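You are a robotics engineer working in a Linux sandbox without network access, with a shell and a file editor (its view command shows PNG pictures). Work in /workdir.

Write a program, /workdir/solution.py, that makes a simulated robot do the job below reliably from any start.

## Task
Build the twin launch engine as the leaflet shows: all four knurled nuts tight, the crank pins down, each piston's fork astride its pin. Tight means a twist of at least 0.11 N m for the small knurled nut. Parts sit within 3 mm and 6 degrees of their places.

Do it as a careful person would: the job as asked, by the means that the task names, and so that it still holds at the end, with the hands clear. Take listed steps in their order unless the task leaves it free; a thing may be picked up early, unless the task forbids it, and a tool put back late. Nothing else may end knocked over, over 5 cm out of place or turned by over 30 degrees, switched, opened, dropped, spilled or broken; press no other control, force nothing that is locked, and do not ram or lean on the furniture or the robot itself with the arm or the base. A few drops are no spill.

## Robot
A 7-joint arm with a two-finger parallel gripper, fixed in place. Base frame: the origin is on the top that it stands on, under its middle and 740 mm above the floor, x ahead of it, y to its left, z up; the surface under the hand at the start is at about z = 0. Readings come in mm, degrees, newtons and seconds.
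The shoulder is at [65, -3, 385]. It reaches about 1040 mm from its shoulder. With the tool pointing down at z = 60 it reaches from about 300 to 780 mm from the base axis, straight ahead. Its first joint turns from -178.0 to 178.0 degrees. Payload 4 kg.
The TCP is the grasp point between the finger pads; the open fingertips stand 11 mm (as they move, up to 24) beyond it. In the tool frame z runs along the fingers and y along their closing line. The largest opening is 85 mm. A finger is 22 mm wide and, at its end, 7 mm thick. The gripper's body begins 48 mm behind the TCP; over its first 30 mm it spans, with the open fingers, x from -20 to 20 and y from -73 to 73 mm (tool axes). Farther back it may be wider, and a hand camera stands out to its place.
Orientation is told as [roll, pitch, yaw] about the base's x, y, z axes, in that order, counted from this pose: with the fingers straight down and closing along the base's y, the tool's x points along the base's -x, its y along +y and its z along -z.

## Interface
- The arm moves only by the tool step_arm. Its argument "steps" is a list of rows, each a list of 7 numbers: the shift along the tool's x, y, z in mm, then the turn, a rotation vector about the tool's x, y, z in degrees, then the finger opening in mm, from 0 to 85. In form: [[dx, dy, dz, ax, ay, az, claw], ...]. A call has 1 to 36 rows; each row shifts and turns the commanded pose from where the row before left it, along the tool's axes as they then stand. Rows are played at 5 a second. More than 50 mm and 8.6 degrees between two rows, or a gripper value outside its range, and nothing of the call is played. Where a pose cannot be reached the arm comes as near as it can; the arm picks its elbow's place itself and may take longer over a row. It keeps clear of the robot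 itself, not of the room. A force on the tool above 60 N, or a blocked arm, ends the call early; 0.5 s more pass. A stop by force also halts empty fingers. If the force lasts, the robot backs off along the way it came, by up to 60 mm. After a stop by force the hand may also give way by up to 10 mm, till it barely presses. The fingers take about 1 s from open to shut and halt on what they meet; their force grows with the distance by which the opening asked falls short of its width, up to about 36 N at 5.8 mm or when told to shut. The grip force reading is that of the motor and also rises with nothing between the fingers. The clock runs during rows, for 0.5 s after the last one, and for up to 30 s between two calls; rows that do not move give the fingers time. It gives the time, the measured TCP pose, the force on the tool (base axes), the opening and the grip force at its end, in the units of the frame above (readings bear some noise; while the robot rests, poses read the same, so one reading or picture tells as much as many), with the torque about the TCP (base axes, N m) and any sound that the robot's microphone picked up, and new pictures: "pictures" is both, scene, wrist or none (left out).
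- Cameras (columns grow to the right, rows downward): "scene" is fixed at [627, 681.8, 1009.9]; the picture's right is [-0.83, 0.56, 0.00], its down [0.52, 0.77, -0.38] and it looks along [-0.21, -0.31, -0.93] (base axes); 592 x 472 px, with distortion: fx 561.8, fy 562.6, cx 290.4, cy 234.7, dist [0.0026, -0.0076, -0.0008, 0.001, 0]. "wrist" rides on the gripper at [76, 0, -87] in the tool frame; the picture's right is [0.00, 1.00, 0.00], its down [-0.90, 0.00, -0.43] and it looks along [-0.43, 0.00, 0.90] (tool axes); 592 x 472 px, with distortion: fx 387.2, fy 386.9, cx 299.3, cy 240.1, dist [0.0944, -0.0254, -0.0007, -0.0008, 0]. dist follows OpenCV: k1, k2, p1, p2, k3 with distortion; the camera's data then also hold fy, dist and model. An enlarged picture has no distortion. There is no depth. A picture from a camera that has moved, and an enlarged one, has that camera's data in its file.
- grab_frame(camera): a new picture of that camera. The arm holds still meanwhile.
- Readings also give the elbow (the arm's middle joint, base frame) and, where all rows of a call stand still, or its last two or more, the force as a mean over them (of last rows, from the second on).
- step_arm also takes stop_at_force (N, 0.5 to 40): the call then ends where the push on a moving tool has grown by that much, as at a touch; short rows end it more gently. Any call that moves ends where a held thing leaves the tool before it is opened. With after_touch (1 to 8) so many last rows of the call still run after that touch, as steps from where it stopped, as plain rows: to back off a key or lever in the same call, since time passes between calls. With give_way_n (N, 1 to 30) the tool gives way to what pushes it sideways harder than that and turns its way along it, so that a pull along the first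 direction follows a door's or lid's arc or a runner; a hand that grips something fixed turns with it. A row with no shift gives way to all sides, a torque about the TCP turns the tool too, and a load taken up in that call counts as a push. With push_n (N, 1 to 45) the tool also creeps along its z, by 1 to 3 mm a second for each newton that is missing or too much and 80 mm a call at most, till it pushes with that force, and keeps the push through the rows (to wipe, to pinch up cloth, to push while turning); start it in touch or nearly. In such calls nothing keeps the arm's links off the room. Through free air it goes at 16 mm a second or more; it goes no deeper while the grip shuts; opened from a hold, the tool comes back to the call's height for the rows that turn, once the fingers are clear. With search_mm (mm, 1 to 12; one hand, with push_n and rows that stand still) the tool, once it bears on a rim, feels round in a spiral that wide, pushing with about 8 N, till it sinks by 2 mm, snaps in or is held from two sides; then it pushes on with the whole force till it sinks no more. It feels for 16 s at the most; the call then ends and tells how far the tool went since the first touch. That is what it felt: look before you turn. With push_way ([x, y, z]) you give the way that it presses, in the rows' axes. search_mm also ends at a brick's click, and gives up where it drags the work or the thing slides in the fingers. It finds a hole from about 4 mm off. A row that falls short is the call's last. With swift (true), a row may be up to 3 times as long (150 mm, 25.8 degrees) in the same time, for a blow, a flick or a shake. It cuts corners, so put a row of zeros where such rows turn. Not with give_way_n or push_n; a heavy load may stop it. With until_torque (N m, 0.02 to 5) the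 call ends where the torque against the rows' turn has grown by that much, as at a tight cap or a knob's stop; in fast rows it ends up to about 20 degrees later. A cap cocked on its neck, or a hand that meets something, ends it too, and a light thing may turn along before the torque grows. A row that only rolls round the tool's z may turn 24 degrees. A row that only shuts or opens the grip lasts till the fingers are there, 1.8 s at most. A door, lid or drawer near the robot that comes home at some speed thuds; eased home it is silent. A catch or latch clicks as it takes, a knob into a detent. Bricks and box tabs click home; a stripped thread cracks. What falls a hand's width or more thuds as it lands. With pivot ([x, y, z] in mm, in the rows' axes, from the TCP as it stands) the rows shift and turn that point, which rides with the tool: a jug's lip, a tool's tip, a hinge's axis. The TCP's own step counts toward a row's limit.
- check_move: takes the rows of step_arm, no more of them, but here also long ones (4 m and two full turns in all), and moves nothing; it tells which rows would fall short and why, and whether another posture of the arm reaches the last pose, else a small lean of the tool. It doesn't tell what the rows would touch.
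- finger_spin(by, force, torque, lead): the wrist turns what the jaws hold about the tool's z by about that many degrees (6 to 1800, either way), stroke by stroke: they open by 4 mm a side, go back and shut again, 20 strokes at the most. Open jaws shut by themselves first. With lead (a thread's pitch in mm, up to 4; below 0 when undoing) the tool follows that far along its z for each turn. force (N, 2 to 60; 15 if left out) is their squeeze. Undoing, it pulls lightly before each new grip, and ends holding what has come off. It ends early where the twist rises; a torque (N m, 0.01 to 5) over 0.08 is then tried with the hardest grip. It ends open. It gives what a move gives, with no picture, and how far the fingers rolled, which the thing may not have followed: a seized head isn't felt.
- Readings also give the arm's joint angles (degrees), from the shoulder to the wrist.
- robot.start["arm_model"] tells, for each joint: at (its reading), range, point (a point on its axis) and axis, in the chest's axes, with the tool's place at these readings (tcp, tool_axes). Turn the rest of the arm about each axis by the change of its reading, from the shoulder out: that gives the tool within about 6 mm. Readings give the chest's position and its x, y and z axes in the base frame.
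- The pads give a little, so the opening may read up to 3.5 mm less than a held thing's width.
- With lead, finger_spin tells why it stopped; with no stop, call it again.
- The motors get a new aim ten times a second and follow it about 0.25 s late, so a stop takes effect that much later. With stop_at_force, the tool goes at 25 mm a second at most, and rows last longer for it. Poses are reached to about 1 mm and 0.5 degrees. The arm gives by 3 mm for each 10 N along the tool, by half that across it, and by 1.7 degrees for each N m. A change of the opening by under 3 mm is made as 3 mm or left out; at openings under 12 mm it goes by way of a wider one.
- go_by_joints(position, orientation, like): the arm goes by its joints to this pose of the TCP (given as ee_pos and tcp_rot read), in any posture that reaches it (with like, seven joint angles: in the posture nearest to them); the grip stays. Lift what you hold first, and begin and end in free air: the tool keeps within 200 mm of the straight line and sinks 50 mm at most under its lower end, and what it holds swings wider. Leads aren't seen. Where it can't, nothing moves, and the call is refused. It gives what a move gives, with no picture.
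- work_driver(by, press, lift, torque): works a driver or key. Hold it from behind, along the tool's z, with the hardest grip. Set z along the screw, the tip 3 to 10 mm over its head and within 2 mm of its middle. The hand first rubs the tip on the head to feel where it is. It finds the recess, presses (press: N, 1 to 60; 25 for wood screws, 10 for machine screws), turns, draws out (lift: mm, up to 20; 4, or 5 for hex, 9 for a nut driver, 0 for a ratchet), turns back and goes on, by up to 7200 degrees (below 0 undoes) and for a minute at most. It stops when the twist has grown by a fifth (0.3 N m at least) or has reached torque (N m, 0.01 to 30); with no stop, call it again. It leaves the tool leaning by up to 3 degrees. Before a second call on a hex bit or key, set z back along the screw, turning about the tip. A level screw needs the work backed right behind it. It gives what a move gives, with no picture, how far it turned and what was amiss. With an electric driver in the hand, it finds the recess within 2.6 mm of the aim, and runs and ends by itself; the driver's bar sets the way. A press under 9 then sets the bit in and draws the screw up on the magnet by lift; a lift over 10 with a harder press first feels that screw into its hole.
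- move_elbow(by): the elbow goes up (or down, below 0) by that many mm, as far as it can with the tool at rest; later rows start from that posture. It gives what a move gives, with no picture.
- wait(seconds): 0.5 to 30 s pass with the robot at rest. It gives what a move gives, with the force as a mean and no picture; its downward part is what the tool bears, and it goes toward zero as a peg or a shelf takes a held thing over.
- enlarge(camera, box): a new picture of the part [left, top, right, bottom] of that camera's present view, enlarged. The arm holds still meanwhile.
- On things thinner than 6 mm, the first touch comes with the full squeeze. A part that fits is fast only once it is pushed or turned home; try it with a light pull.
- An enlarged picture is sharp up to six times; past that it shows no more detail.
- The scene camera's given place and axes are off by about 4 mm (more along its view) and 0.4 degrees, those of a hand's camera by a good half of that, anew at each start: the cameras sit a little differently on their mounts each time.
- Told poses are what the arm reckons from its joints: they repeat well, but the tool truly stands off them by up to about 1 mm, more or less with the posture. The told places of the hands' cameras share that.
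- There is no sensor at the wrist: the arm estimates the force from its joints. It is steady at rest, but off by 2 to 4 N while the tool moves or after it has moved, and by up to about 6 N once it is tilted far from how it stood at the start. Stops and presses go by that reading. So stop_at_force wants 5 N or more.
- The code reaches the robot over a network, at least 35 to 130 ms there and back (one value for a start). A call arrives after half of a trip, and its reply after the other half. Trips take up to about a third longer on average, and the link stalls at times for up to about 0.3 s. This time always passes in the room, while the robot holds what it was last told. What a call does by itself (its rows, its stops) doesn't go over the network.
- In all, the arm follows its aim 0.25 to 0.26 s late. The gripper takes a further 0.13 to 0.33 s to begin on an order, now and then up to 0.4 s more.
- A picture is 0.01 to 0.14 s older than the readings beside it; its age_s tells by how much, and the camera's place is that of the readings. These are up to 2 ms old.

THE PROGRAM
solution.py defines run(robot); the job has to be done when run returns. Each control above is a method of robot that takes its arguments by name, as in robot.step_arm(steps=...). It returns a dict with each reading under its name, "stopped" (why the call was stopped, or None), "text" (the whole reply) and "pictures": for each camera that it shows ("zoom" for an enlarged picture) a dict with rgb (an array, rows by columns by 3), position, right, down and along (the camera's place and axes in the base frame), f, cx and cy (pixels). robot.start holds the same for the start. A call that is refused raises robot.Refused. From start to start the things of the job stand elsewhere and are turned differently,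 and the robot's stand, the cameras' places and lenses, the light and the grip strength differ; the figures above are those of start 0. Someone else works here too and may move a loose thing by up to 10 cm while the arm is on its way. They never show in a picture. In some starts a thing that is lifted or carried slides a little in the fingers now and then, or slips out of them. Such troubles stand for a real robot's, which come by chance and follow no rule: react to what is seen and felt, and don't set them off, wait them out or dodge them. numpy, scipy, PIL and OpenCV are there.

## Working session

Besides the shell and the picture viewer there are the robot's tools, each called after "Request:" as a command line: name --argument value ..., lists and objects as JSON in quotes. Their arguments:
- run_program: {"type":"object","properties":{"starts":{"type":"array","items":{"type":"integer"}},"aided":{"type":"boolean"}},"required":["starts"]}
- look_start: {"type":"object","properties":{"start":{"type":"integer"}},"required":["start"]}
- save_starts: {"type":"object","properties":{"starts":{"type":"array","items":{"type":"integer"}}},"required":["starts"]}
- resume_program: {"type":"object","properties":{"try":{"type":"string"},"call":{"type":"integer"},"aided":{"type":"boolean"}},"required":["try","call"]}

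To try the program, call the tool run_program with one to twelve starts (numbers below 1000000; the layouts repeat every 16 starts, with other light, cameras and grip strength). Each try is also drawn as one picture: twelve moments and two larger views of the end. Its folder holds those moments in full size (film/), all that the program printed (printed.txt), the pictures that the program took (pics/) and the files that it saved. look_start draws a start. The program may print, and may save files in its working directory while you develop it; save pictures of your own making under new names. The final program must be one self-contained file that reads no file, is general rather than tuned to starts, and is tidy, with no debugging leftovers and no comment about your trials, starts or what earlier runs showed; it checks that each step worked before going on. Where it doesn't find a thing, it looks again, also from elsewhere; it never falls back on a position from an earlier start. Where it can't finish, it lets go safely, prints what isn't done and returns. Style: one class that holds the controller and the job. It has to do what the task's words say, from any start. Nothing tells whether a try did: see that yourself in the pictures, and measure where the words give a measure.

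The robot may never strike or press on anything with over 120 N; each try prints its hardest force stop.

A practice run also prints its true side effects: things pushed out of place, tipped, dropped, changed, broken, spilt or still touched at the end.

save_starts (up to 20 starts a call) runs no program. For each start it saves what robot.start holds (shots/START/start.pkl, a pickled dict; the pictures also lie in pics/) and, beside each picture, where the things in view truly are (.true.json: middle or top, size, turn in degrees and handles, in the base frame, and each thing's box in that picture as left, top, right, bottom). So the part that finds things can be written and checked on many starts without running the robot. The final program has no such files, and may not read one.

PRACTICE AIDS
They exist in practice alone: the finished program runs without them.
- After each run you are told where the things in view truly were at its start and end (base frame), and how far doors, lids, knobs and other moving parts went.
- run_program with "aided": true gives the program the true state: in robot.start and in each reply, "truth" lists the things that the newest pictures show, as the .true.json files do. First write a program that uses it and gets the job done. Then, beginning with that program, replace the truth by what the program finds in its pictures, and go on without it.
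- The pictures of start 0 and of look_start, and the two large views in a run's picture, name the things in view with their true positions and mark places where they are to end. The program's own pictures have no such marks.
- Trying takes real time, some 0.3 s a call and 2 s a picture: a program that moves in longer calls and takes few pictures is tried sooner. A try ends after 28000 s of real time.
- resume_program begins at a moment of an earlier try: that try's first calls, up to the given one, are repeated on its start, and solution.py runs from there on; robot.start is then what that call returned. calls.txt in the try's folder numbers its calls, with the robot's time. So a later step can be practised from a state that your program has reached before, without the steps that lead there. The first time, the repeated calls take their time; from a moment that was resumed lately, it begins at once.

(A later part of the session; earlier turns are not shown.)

```bash
cd /workdir && ls . src dev runs && wc -l src/* dev/*.py
```

```text
.:
bak
dev
pics
runs
shots
solution.py
src
start0

dev:
base.py
build.sh
calib1.py
calib2.py
devtools.py
dims.py
ex1.py
ex2.py
ex3.py
ex4.py
fake.py
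geo.py
m1.pkl
m2.pkl
meas.py
mont.py
ortho.py
ov.py
pfit.py
r1.py
r2.py
shapes.py
show.sh
sol.py
surv.py
t_all.py
t_det.py
t_hand.py
t_plan.py
truthlib.py

runs:
002_start1
003_start0
004_start1
005_start1
006_start0
007_start0
008_start12
008_start7
009_start0
009_start1
009_start11
009_start14
009_start15
009_start2
009_start3
009_start4
009_start5
009_start6
009_start8
009_start9
010_start1
011_start1
012_start1
013_start1
014_start1
015_start1
016_start1
017_start1
018_start1
019_start1
020_start1
021_start1
022_start1
023_start1
024_start1
025_start1
026_start1
027_start1
028_start1
029_start1
030_start1
031_start1

src:
10_head.py
20_models.py
25_parts.py
30_sight.py
35_search.py
50_arm.py
60_find.py
70_job.py
   223 src/10_head.py
   157 src/20_models.py
   126 src/25_parts.py
   214 src/30_sight.py
   199 src/35_search.py
   236 src/50_arm.py
   198 src/60_find.py
   438 src/70_job.py
    79 dev/base.py
    24 dev/calib1.py
    37 dev/calib2.py
    49 dev/devtools.py
    41 dev/dims.py
    41 dev/ex1.py
    57 dev/ex2.py
    16 dev/ex3.py
    20 dev/ex4.py
    19 dev/fake.py
   139 dev/geo.py
    13 dev/meas.py
    16 dev/mont.py
    20 dev/ortho.py
    18 dev/ov.py
    40 dev/pfit.py
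    13 dev/r1.py
    10 dev/r2.py
    19 dev/shapes.py
  1840 dev/sol.py
    13 dev/surv.py
    32 dev/t_all.py
    39 dev/t_det.py
    21 dev/t_hand.py
    15 dev/t_plan.py
     7 dev/truthlib.py
  4429 total
```

```bash
cd /workdir && cat src/10_head.py src/20_models.py src/25_parts.py
```

```text
"""Builds the twin launch engine: finds each part with the cameras, plans a grip and fits it.

Lengths are in mm, angles in degrees, poses are 4 x 4 matrices in the robot's base frame.
"""
import itertools
from functools import lru_cache
from types import SimpleNamespace as Record

import cv2
import numpy as np
from scipy import ndimage
from scipy.linalg import block_diag
from scipy.spatial.transform import Rotation

X, Y, Z = np.eye(3)
BOTH = (-1, 1)


# ---------------------------------------------------------------- poses

def shift(*vector):
    pose = np.eye(4)
    pose[:3, 3] = vector
    return pose


def turn(axis, angle):
    pose = np.eye(4)
    pose[:3, :3] = cv2.Rodrigues(np.asarray(axis, float) * np.radians(angle))[0]
    return pose


def frame(position, axes):
    pose = shift(*position)
    pose[:3, :3] = axes
    return pose


def inverse(pose):
    return frame(-pose[:3, 3] @ pose[:3, :3], pose[:3, :3].T)


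def carry(pose, points):
    return np.asarray(points) @ pose[:3, :3].T + pose[:3, 3]


def within(pose, points):
    return (np.asarray(points) - pose[:3, 3]) @ pose[:3, :3]


def turn_vector(axes):
    return np.degrees(Rotation.from_matrix(axes).as_rotvec())


def nudged(pose, step):
    """The pose shifted by step[:3] and turned about its origin by step[3:] (radians)."""
    return frame(pose[:3, 3] + step[:3], cv2.Rodrigues(np.array(step[3:], float))[0] @ pose[:3, :3])


def length(vectors):
    return np.linalg.norm(vectors, axis=-1)


def unit(vectors):
    return vectors / (length(vectors)[..., None] + 1e-12)


def angle_between(a, b):
    return np.degrees(np.arccos(np.clip(np.dot(a, b), -1, 1)))


def grid(*ranges):
    return np.stack(np.meshgrid(*ranges, indexing="ij"), -1).reshape(-1, len(ranges))


# ---------------------------------------------------------------- solids

def rod(colour, radius, low, high, at=(0, 0), axis=2, bevel=0.0):
    """A cylinder along one axis. The colour "hole" cuts; a bevel below 0 is a countersink."""
    axes = np.roll(np.eye(3), axis + 1, 0)
    return Record(colour=colour, round=True, bevel=bevel, pose=frame(axes @ [*at, (low + high) / 2], axes),
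                  half=np.array([radius, radius, abs(high - low) / 2]))


def box(colour, x, y, z, pose=np.eye(4)):
    """A block. Each extent is a (low, high) pair or a half width."""
    ends = np.array([e if isinstance(e, tuple) else (-e, e) for e in (x, y, z)], float)
    return Record(colour=colour, round=False, bevel=0.0, pose=pose @ shift(*ends.mean(1)),
                  half=np.abs(ends[:, 1] - ends[:, 0]) / 2)


def solid_distance(solid, points):
    local = np.abs(within(solid.pose, points))
    if solid.round:
        a, b = np.hypot(local[..., 0], local[..., 1]) - solid.half[0], local[..., 2] - solid.half[2]
        plain = np.hypot(np.maximum(a, 0), np.maximum(b, 0)) + np.minimum(np.maximum(a, b), 0)
        return np.maximum(plain, (a + b + solid.bevel) * 0.707) if solid.bevel > 0 else plain
    local -= solid.half
    return length(np.maximum(local, 0)) + np.minimum(local.max(-1), 0)


def distance(shape, points):
    """Signed distance from a shape's surface."""
    result = np.min([solid_distance(s, points) for s in shape.solids], 0)
    for hole in shape.holes:
        result = np.maximum(result, -solid_distance(hole, points))
    return result


def ray_span(solid, origins, ways, shrink):
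    """Where rays enter and leave a solid; they miss where the first exceeds the second."""
    start, way = within(solid.pose, origins).T, (ways @ solid.pose[:3, :3]).T + 1e-9
    half = (solid.half - shrink)[:, None]
    a, b = (-half - start) / way, (half - start) / way
    low, high = np.minimum(a, b), np.maximum(a, b)
    if not solid.round:
        return low.max(0), high.min(0)
    square = way[0] ** 2 + way[1] ** 2
    middle = -(start[0] * way[0] + start[1] * way[1]) / square
    root = np.sqrt(np.maximum(middle ** 2 - (start[0] ** 2 + start[1] ** 2 - half[0] ** 2) / square, 0))
    return np.maximum(low[2], middle - root), np.minimum(high[2], middle + root)


def hidden(shape, points, eye, swell=0.0):
    """Which points the shape hides from the eye."""
    ways = eye - points
    far = length(ways)
    ways = ways / far[:, None]
    result = np.zeros(len(points), bool)
    low, high = ray_span(shape.bounds, points, ways, -swell - 0.1)
    near = np.flatnonzero(np.minimum(high, far) > np.maximum(low, 0))
    if len(near):
        points, ways, far = points[near], ways[near], far[near]
        gaps = [ray_span(h, points, ways, swell - 0.15) for h in shape.holes]
        for solid in shape.solids:
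            low, high = ray_span(solid, points, ways, 0.1 + solid.bevel / 2 - swell)
            low, high = np.maximum(low, 0), np.minimum(high, far)
            hit = high > low + 0.05
            for enter, leave in gaps:
                hit &= (enter > low + 0.9) | (leave < high - 0.9)
            result[near] |= hit
    return result


def spread(half, step):
    count = max(1, round(2 * half / step))
    return ((np.arange(count) + 0.5) / count * 2 - 1) * half


def ring(radius, step):
    angles = np.linspace(0.05, 2 * np.pi + 0.05, max(8, int(2 * np.pi * radius / step)), endpoint=False)
    return np.c_[np.cos(angles), np.sin(angles), 0 * angles]


def solid_edges(solid, step):
    """Points on a solid's sharp edges, and the edges' directions."""
    half, bevel, found = solid.half, solid.bevel, []
    if solid.round:
        rims = {(half[0] - bevel, half[2]), (half[0], half[2] - abs(bevel))}
        for (radius, height), side in itertools.product(sorted(rims), BOTH):
            out = ring(radius, step)
            found.append((out * radius + side * height * Z, np.cross(Z, out)))
    else:
        for axis, a, b in itertools.product(range(3), BOTH, BOTH):
            points = np.roll(grid(spread(half[axis], step) / half[axis], [a], [b]), axis, 1) * half
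            found.append((points, np.tile(np.eye(3)[axis], (len(points), 1))))
    points, ways = map(np.vstack, zip(*found))
    return carry(solid.pose, points), ways @ solid.pose[:3, :3].T


def solid_skin(solid, step):
    """Points spread over a solid's faces."""
    half = solid.half
    if solid.round:
        found = [ring(half[0], step) * half[0] + z * Z for z in spread(half[2], step)]
        found += [ring(r, step) * r + side * half[2] * Z for side in BOTH
                  for r in spread(half[0] / 2, step) + half[0] / 2]
    else:
        found = [grid(*[[-h, h] if i == axis else spread(h, step) for i, h in enumerate(half)])
                 for axis in range(3)]
    return carry(solid.pose, np.vstack(found))


def make_shape(items, step=1.0):
    """A body of solids and holes, with the samples that sight and clearance checks need."""
    shape = Record(solids=[s for s in items if s.colour != "hole"],
                   holes=[s for s in items if s.colour == "hole"], step=step)
    points, ways = map(np.vstack, zip(*[solid_edges(s, step) for s in items]))
    keep = distance(shape, points) > -0.12
    keep &= np.min([solid_distance(s, points) for s in shape.solids], 0) < 0.12
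    keep &= distance(shape, points) < 0.12
    shape.edges, shape.ways = points[keep], ways[keep]
    shape.flanks = np.array([[*carry(s.pose, z * Z), *(side * s.pose[:3, 2]), s.half[0]]
                             for s in shape.solids if s.round for side in BOTH
                             for z in spread(s.half[2] - s.bevel, step)]).reshape(-1, 7)
    skins = [solid_skin(s, 2.5 * step) for s in shape.solids]
    colours = np.concatenate([[s.colour] * len(p) for s, p in zip(shape.solids, skins)])
    keep = np.abs(distance(shape, np.vstack(skins))) < 0.1
    shape.skin, shape.colours = np.vstack(skins)[keep], colours[keep]
    shape.points = np.vstack([shape.skin, shape.edges[::2]])
    shape.bounds = box("", *zip(shape.edges.min(0), shape.edges.max(0)))
    shape.middle = shape.bounds.pose[:3, 3]
    shape.radius = length(shape.edges - shape.middle).max()
    return shape


def outline(shape, eyes, every=1):
    """Edge and contour points, their directions and whether they show, for each of the eyes."""
    eyes = np.reshape(eyes, (-1, 1, 3))
    flanks = shape.flanks[::every | 1]
    centre, axis, radius = flanks[:, :3], flanks[:, 3:6], flanks[:, 6:]
    away = eyes - centre
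    away -= axis * (away * axis).sum(-1, keepdims=True)
    sine = np.minimum(radius / (length(away)[..., None] + 1e-9), 1)
    away = unit(away)
    contour = centre + radius * (sine * away + np.sqrt(1 - sine ** 2) * np.cross(axis, away))
    edges = shape.edges[::every | 1]
    points = np.concatenate([np.broadcast_to(edges, (len(eyes), *edges.shape)), contour], 1)
    shows = ~hidden(shape, points.reshape(-1, 3), np.repeat(eyes[:, 0], points.shape[1], 0))
    shows = shows.reshape(points.shape[:2])
    shows[:, len(edges):] &= sine[..., 0] < 0.9
    return points, np.vstack([shape.ways[::every | 1], axis]), shows


# ---------------------------------------------------------------- the kit
# Kit frame: on the mat under the engine's middle, x towards the FLY WHEEL label, z up.

BOARD_TOP, SHAFT_HEIGHT, SOCKET_TOP = 12.0, 66.0, 45.3
STUDS = [(62 * a, 21 * b) for a in BOTH for b in BOTH]
SOCKETS = [(43 * a, 21 * b) for a in BOTH for b in BOTH]
PILLAR_STANDS = [(x, y) for x in (-203, -156) for y in (-43, -93)]
PISTON_HOLDERS = [(195, 50), (285, 50)]
CRANK_REST, PLATFORM_REST, WHEEL_REST = (-12, -140), (-262, 57), (170, -140)
STOWED = ([("pillar", (*at, 60.5)) for at in PILLAR_STANDS] + [("piston", (*at, 12.5)) for at in PISTON_HOLDERS]
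          + [("platform", (*PLATFORM_REST, 24))])
LEAFLET_SLOPE = turn(X, 57)

SHAPES = {
    "bed": make_shape(
        [box("grey", 114.8, 59.8, (12, 26)), box("red", 77, 35.7, (26, 36)),
         box("label", (82.3, 108), (-51, -27), (25.9, 26.05))]
        + [box("red", (54.1 * a, 69.9 * a), 29.9, (36, SHAFT_HEIGHT)) for a in BOTH]
        + [rod("hole", 5.2, 54 * a, 70 * a, (0, SHAFT_HEIGHT), axis=0) for a in BOTH]
        + [rod("steel", 2.5, SHAFT_HEIGHT, 88.7, at, bevel=1.2) for at in STUDS]
        + [rod("red", 7.87, 36, SOCKET_TOP, at) for at in SOCKETS]
        + [rod("hole", 3.7, 36, SOCKET_TOP, at, bevel=-1.15) for at in SOCKETS]
        + [rod("steel", 2.3, 36, 39, (22 * a, 30 * b)) for a in BOTH for b in BOTH], 1.5),
    "board": make_shape([box("wood", 370, (-190, 120), (0, BOARD_TOP))], 2.0),
    "rests": make_shape(
        [rod("block", 11.7, 12, 21.3, at) for at in PILLAR_STANDS]
        + [rod("hole", 3.8, 12, 21.3, at) for at in PILLAR_STANDS]
        + [box("block", 12.7, 17.3, (12, 32.2), shift(*at, 0)) for at in PISTON_HOLDERS]
        + [box("hole", 3.8, 9.4, (12, 32.2), shift(*at, 0)) for at in PISTON_HOLDERS]
        + [box("block", (56 * a, 68 * a), 14, (12, 34), shift(*CRANK_REST, 0)) for a in BOTH]
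        + [rod("hole", 5.2, 56 * a + CRANK_REST[0], 68 * a + CRANK_REST[0], (CRANK_REST[1], 34), axis=0)
           for a in BOTH]
        + [box("block", (46.3 * a, 53.5 * a), 34, (12, 19), shift(*PLATFORM_REST, 0)) for a in BOTH]
        + [box("block", 13.2, (22.5 * a, 30.2 * a), (12, 18), shift(*WHEEL_REST, 0)) for a in BOTH]
        + [box("block", (11.7 * a, 15.7 * a), 14, (12, 23), shift(*WHEEL_REST, 0)) for a in BOTH], 2.0),
    "leaflet": make_shape([box("paper", 213, (0, 300), (-5, 0), LEAFLET_SLOPE)], 6.0),
    "stand": make_shape([box("dark", (-90, 122), (-130, 215), (65, 102)), rod("grey", 110, 0, 65),
                         rod("dark", 45, 100, 900, (-45, 165)), rod("paper", 55, 100, 440, (60, 0))], 20.0),
    "crank": make_shape(
        [rod("brass", 9.9, -8, 8, axis=0), rod("steel", 5, -14, 14, axis=0),
         rod("steel", 5, -80.3, -34, axis=0, bevel=1), rod("steel", 5, 34, 105.5, axis=0, bevel=1),
         rod("steel", 8, 72.2, 79.8, axis=0)]
        + [rod("steel", 8, 47 * a, 51.5 * a, axis=0) for a in BOTH]
        + [rod("steel", 4, 18 * a, 30 * a, (0, -9), axis=0) for a in BOTH]
        + [rod("steel", radius, low * a, (low + 5.8) * a, (0, drop), axis=0) for a in BOTH
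           for low in (13.1, 29.1) for radius, drop in ((9.8, 0), (8, -9))]),
    "keep": make_shape(
        [box("brass", 7.85, (12 * a, 28.85 * a), 5.85) for a in BOTH]
        + [box("brass", 7.85, 12, 5.85), box("hole", 7.85, 5.35, (-5.85, -0.7)), rod("brass", 2.9, 5.85, 9)]
        + [rod("hole", 2.95, -5.85, 5.85, (0, 21 * a)) for a in BOTH]),
    "nut": make_shape([rod("brass", 8.43, -4, 6), rod("brass", 5.8, -6, -3), rod("hole", 2.82, -6, 6)], 0.7),
    "wheel": make_shape(
        [rod("steel", 35.9, -8.1, 8.1, bevel=0.8), rod("red", 26.9, -8.15, 8.15), rod("steel", 11, -11, 11),
         rod("hole", 5.2, -11, 11, bevel=-1.1)], 1.3),
    "pillar": make_shape([rod("steel", 6, -39.5, 39.5), rod("steel", 3.55, -47.5, 47.5, bevel=1.15)]),
    "platform": make_shape(
        [box("red", 54, 28, 5)] + [rod("hole", 12.2, -5, 5, (24 * a, 0)) for a in BOTH]
        + [rod("hole", 3.85, -5, 5, at) for at in SOCKETS], 1.3),
    "cylinder": make_shape(
        [rod("brass", 12, 0, 10, bevel=1.5), rod("stave", 18, 11, 47), rod("hole", 10.2, 0, 51, bevel=-1.5)]
        + [rod("brass", 18.8, low, low + 4) for low in (7, 47)]
        + [rod("brass", 18.25, low, low + 2.5) for low in (17, 38.5)], 1.3),
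    "piston": make_shape(
        [box("brass", 3.25, 8.6, (0, 19)), box("hole", 3.25, 4.3, (0, 13)), rod("steel", 3.5, 19, 88),
         rod("steel", 9.95, 88, 103.5, bevel=0.6), rod("steel", 4, 100, 149, bevel=1.1)]
        + [rod("dark", 10, low, low + 1.2) for low in (93.5, 98.5)]),
    "head": make_shape(
        [rod("brass", 10, 0, 8, bevel=1.2), rod("brass", 19, 6, 11, bevel=0.6),
         rod("brass", 9, 9, 21, bevel=0.6), rod("hole", 4.5, 0, 21)]),
}


# ---------------------------------------------------------------- the robot

SHOULDER = np.array([60.0, 0.0, 385.0])
UPPER_ARM, FOREARM, HAND = 421.0, 314.5, 309.5
FINGERS_DOWN = turn(Y, 180)
CAMERA = frame([75.7, 0, -87], turn(Y, -25.45)[:3, :3] @ turn(Z, 90)[:3, :3])
FULL_OPENING = 85.0


def fingertip(opening):
    """How far the fingertips stand beyond the TCP; the linkage pushes them out as it shuts."""
    return np.sqrt(57.5 ** 2 - (opening / 2 - 5.7) ** 2) - 33.0


def link(half_width, half_thickness, start, end):
    """A bar of the finger linkage between two (y, z) pivots."""
    way = np.subtract(end, start)
    pose = shift(0, *start) @ turn(X, np.degrees(np.arctan2(way[1], way[0])))
    return box("dark", half_width, (-half_thickness, length(way) + half_thickness), half_thickness, pose)


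@lru_cache(None)
def hand_shape(opening):
    """The gripper at an opening. Its probes are points with the room that each one needs."""
    half, tip = opening / 2, fingertip(opening)
    swing = np.radians(-6.7 + 46 * (1 - opening / FULL_OPENING))
    knuckle = np.array([30.6 + 31.7 * np.cos(swing), -83.5 + 31.7 * np.sin(swing)])
    pads, links = [], []
    for side in BOTH:
        mirror = np.array([side, 1])
        heel, toe = mirror * (half + 25.5, tip - 51), mirror * (half + 7.5, tip - 44.5)
        pads += [box("dark", 11, (side * half, side * (half + 7.5)), (tip - 37.5, tip)),
                 box("dark", 8, (side * (half + 7.5), side * (half + 13)), (tip - 40, tip - 9))]
        links += [link(13.5, 6, toe, heel), link(19.5, 6, mirror * (13.2, -77.5), toe),
                  link(13.5, 6, mirror * knuckle, heel)]
    body = [box("dark", 30, 42, (-100, -64)), rod("dark", 46, -250, -100),
            box("dark", (62, 100), 16, (-122, -84)), box("dark", (-68, -30), 20, (-128, -80)),
            box("paper", (40, 85), 46, (-170, -138))]
    shape = make_shape(pads + links, 2.0)
    groups = [(make_shape(solids, step).points, room)
              for solids, step, room in ((pads, 1.6, 0.0), (links, 3.5, 2.5), (body, 6.0, 7.0))]
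    shape.probes = np.vstack([points for points, _ in groups])
    shape.room = np.concatenate([np.full(len(points), room) for points, room in groups])
    return shape


def arm_links(joints):
    """Elbow, wrist and tool pose at the given joint angles."""
    q = joints
    upper = shift(*SHOULDER) @ turn(Z, q[0]) @ turn(Y, q[1]) @ shift(0, 0, UPPER_ARM)
    fore = upper @ turn(Z, -q[2]) @ turn(Y, q[3]) @ shift(0, 0, FOREARM)
    tool = fore @ turn(Z, -q[4]) @ turn(Y, q[5]) @ turn(Z, 180 - q[6]) @ shift(0, 0, HAND)
    return upper[:3, 3], fore[:3, 3], tool


def postures(tool):
    """Joint angles that reach a tool pose with the elbow high, each with how awkward it is."""
    reach = carry(tool, -HAND * Z) - SHOULDER
    span = length(reach)
    if not 256 < span < UPPER_ARM + FOREARM - 4:
        return []
    bend = 180 - np.degrees(np.arccos((UPPER_ARM ** 2 + FOREARM ** 2 - span ** 2) / (2 * UPPER_ARM * FOREARM)))
    lift = np.degrees(np.arccos((UPPER_ARM ** 2 + span ** 2 - FOREARM ** 2) / (2 * UPPER_ARM * span)))
    highest = carry(turn(unit(np.cross(reach, Z)), lift), reach / span)
    found = []
    for swivel in (0, -20, 20, -40, 40):
        upper = carry(turn(reach / span, swivel), highest)
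        q = [np.degrees(np.arctan2(upper[1], upper[0])), angle_between(upper, Z)]
        if upper[:2] @ reach[:2] < 0:
            q = [np.degrees(np.arctan2(-upper[1], -upper[0])), -q[1]]
        axes = turn(Z, q[0]) @ turn(Y, q[1])
        fore = within(axes, reach - UPPER_ARM * upper)
        q += [-np.degrees(np.arctan2(fore[1], fore[0])), bend]
        rest = (axes @ turn(Z, -q[2]) @ turn(Y, bend)).T @ tool
        for side in BOTH:
            wrist = np.degrees([-np.arctan2(side * rest[1, 2], side * rest[0, 2]),
                                side * np.arccos(np.clip(rest[2, 2], -1, 1)),
                                np.arctan2(side * rest[2, 1], side * rest[2, 0])])
            if (np.abs([q[0], q[2], *wrist]) < (165, 120, 160, 112, 160)).all():
                awkward = (abs(swivel) / 40 + (wrist[0] / 110) ** 2 + max(0, 30 - abs(wrist[1])) / 12
                           + max(0, 35 - bend) / 20 + max(0, abs(wrist[2]) - 120) / 60)
                found.append((awkward, np.array([*q, *wrist])))
    return sorted(found, key=lambda entry: entry[0])



# ---------------------------------------------------------------- grips and seats

def grips(width, point, across, pitches, depths, offsets=(0, -4, 4, -7, 7), cost=0.0):
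    """Tool poses in a part's frame: from above and closing along `across`, then pitched about that.

    The fingertips reach a depth beyond the point, and the pads stand off its middle by an offset.
    """
    above = frame(point, np.array([np.cross(across, -Z), across, -Z]).T)
    return [Record(pose=above @ turn(Y, pitch) @ shift(offset, 0, depth - fingertip(width)), width=width,
                   cost=cost + abs(offset) / 8 + 0.4 * number)
            for pitch in pitches for number, depth in enumerate(depths) for offset in offsets]


def spins(axis, step, flips=False):
    return np.array([turn(axis, angle) @ flip for angle in np.arange(0, 360, step)
                     for flip in (np.eye(4), turn(X, 180))[:1 + flips]])


HALF_TURN, FULL_TURN = range(-90, 91, 15), range(-180, 180, 15)

# For each kind of part:
#   axis, round, ends_alike: its main axis, and its symmetry about and along that axis
#   lies, lies_oddly: the pitch of that axis and the roll about it, plainly or against something
#   alike: the turns that leave it as it is, as far as gripping and fitting go
#   rests: the leans of its up axis at which it may be set down, with their tolerance and cost
PARTS = {
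    "crank": Record(
        count=1, axis=0, round=False, ends_alike=False, alike=spins(X, 7.5), up=X, rests=[(90, 8, 0)],
        lies=[(0, 0), (0, 78), (0, -78)], lies_oddly=((0, 7, -7, 15, -15), (0, 78, -78)),
        grips=[grip for side in BOTH for width, x, depths, cost in ((19.8, 0, (6, 3.5), 0), (10, 93, (4,), 3), (10, -66, (4,), 3))
               for grip in grips(width, (x, 0, 0), side * Y, (0, -12, 12), depths, (0,), cost)]),
    "platform": Record(
        count=1, axis=0, round=False, ends_alike=True, alike=spins(Z, 180, True), up=Z, rests=[(0, 12, 0)],
        lies=[(0, 0)], lies_oddly=((0, 10, 20, 30), (0, 15, -15, 30, -30, 90)),
        grips=[grip for x in (0, -20, 20)
               for grip in grips(56, (x, 0, 0), Y, range(-45, 46, 15), (7, 3), (0, -6, 6), abs(x) / 15)]),
    "piston": Record(
        count=2, axis=2, round=False, ends_alike=False, alike=spins(Z, 180), up=Z, rests=[(90, 10, 0)],
        lies=[(3, 90)], lies_oddly=((4, -7, 15, -15), (90, 0)),
        grips=[grip for angle in range(0, 180, 15) for grip in
               grips(8, (0, 0, 143), carry(turn(Z, angle), Y), HALF_TURN, (6, 3), (0, -6, 6), min(angle, 180 - angle) / 90)]),
    "wheel": Record(
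        count=1, axis=2, round=True, ends_alike=True, alike=spins(Z, 7.5, True), up=Z, rests=[(90, 4, 0), (0, 10, 6)],
        lies=[(0, 0), (90, 0)], lies_oddly=(range(0, 91, 15), (0,)),
        grips=grips(71.8, (0, 0, 0), Y, HALF_TURN, (8, 5))),
    "pillar": Record(
        count=4, axis=2, round=True, ends_alike=True, alike=spins(Z, 15, True), up=Z, rests=[(90, 10, 0)],
        lies=[(0, 0)], lies_oddly=((0, 10, 20, 30, 90), (0,)),
        grips=grips(12, (0, 0, 30), Y, HALF_TURN, (8, 4), (0, -6, 6))),
    "cylinder": Record(
        count=2, axis=2, round=True, ends_alike=False, alike=spins(Z, 15), up=Z, rests=[(0, 8, 0), (90, 10, 6)],
        lies=[(90, 0), (0, 0)], lies_oddly=(HALF_TURN, (0,)),
        grips=grips(37, (0, 0, 42), Y, FULL_TURN, (9,), (0,)) + grips(37, (0, 0, 19), Y, FULL_TURN, (8,), (0,), 1)),
    "keep": Record(
        count=2, axis=1, round=False, ends_alike=True, alike=spins(Z, 180), up=Z, rests=[(0, 32, 0), (90, 20, 6)],
        lies=[(0, 0), (0, 90), (0, -90)], lies_oddly=((0, 12, 24), (0, 22, -22, 90, -90, 180)),
        grips=grips(57.7, (0, 0, 0), Y, FULL_TURN, (3.5, 1.5)) + [
            grip for y in (-20, 20, 0) for grip in grips(15.7, (0, y, 0), X, range(-45, 46, 15), (3.5, 1.5), cost=0.5)]),
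    "head": Record(
        count=2, axis=2, round=True, ends_alike=False, alike=spins(Z, 15), up=Z, rests=[(0, 25, 0), (90, 45, 6)],
        lies=[(90, 0)], lies_oddly=(HALF_TURN, (0,)),
        grips=grips(18, (0, 0, 16.5), Y, HALF_TURN, (4, 2)) + grips(38, (0, 0, 8.5), Y, FULL_TURN, (5, 2), cost=1)),
    "nut": Record(
        count=4, axis=2, round=True, ends_alike=False, alike=spins(Z, 15), up=Z, rests=[(0, 25, 0), (90, 20, 6)],
        lies=[(90, 0)], lies_oddly=((-90, 0, 45, 68), (0,)),
        grips=grips(16.9, (0, 0, 1), Y, FULL_TURN, (2.6, 4.5))),
}


def seat(kind, place, entries, guides, mouth, way=-Z, pose=np.eye(4), proud=0.0):
    """Where a part belongs on the engine, and the way that it goes on.

    Pushed on, it stays proud of its place by so much; entries tell how far before that it meets its
    guides, and mouth at what height these are best seen.
    """
    return Record(kind=kind, pose=shift(*place) @ pose, entries=entries, guides=guides, mouth=mouth, way=way,
                  proud=proud)


PITCH = 0.8
SEATS = ([seat("crank", (0, 0, SHAFT_HEIGHT), [24], ("bed",), 66)]
         + [seat("keep", (62 * a, 0, 71.85), [23], ("bed",), 72) for a in BOTH]
         + [seat("nut", (*at, 83.7), [5.5], ("bed", "keep"), 84, proud=5.5) for at in STUDS]
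         + [seat("wheel", (90.8, 0, SHAFT_HEIGHT), [28], ("bed", "keep"), 66, -X, turn(Y, 90))]
         + [seat("pillar", (*at, 84.8), [8], ("bed",), 55) for at in SOCKETS]
         + [seat("platform", (0, 0, 129.3), [8], ("bed", "pillar"), 130)]
         + [seat("cylinder", (24 * a, 0, 127.3), [7], ("platform",), 135) for a in BOTH]
         + [seat("piston", (24 * a, 0, 48), [131, 43], ("platform", "cylinder"), 175) for a in BOTH]
         + [seat("head", (24 * a, 0, 172.3), [25], ("platform", "cylinder"), 175) for a in BOTH])


def lean_of(kind, pose):
    """The angle between a part's up axis and the vertical."""
    lean = angle_between(pose[:3, :3] @ PARTS[kind].up, Z)
    return min(lean, 180 - lean) if kind == "platform" or PARTS[kind].ends_alike and PARTS[kind].round else lean


def nearest_alike(kind, pose, model):
    """The same part in the same place, with its frame turned as near to the model's as symmetry allows."""
    if kind != "crank":
        pose = max((pose @ alike for alike in PARTS[kind].alike), key=lambda p: (p * model)[:3, :3].sum())
    if PARTS[kind].round:
        x, y, _ = model[:3, 0] @ pose[:3, :3]
        pose = pose @ turn(Z, np.degrees(np.arctan2(y, x)))
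    return pose


def misfit(kind, pose, model):
    """How far a part is from a pose, in mm and in degrees."""
    pose, middle = nearest_alike(kind, pose, model), SHAPES[kind].middle
    return length(carry(pose, middle) - carry(model, middle)), length(turn_vector(pose[:3, :3] @ model[:3, :3].T))


def squared(kind, pose):
    """The pose set exactly upright or flat if it is nearly so, else None."""
    up = pose[2, :3]
    plain = np.eye(3)[np.abs(up).argmax()] * np.sign(up)
    if PARTS[kind].round and abs(up[2]) < 0.5:
        plain = unit(up * (1, 1, 0))
    angle = angle_between(up, plain)
    if angle > 7 or kind == "crank":
        return None
    middle = SHAPES[kind].middle
    return pose @ shift(*middle) @ turn(unit(np.cross(plain, up)), angle) @ shift(*-middle)
```

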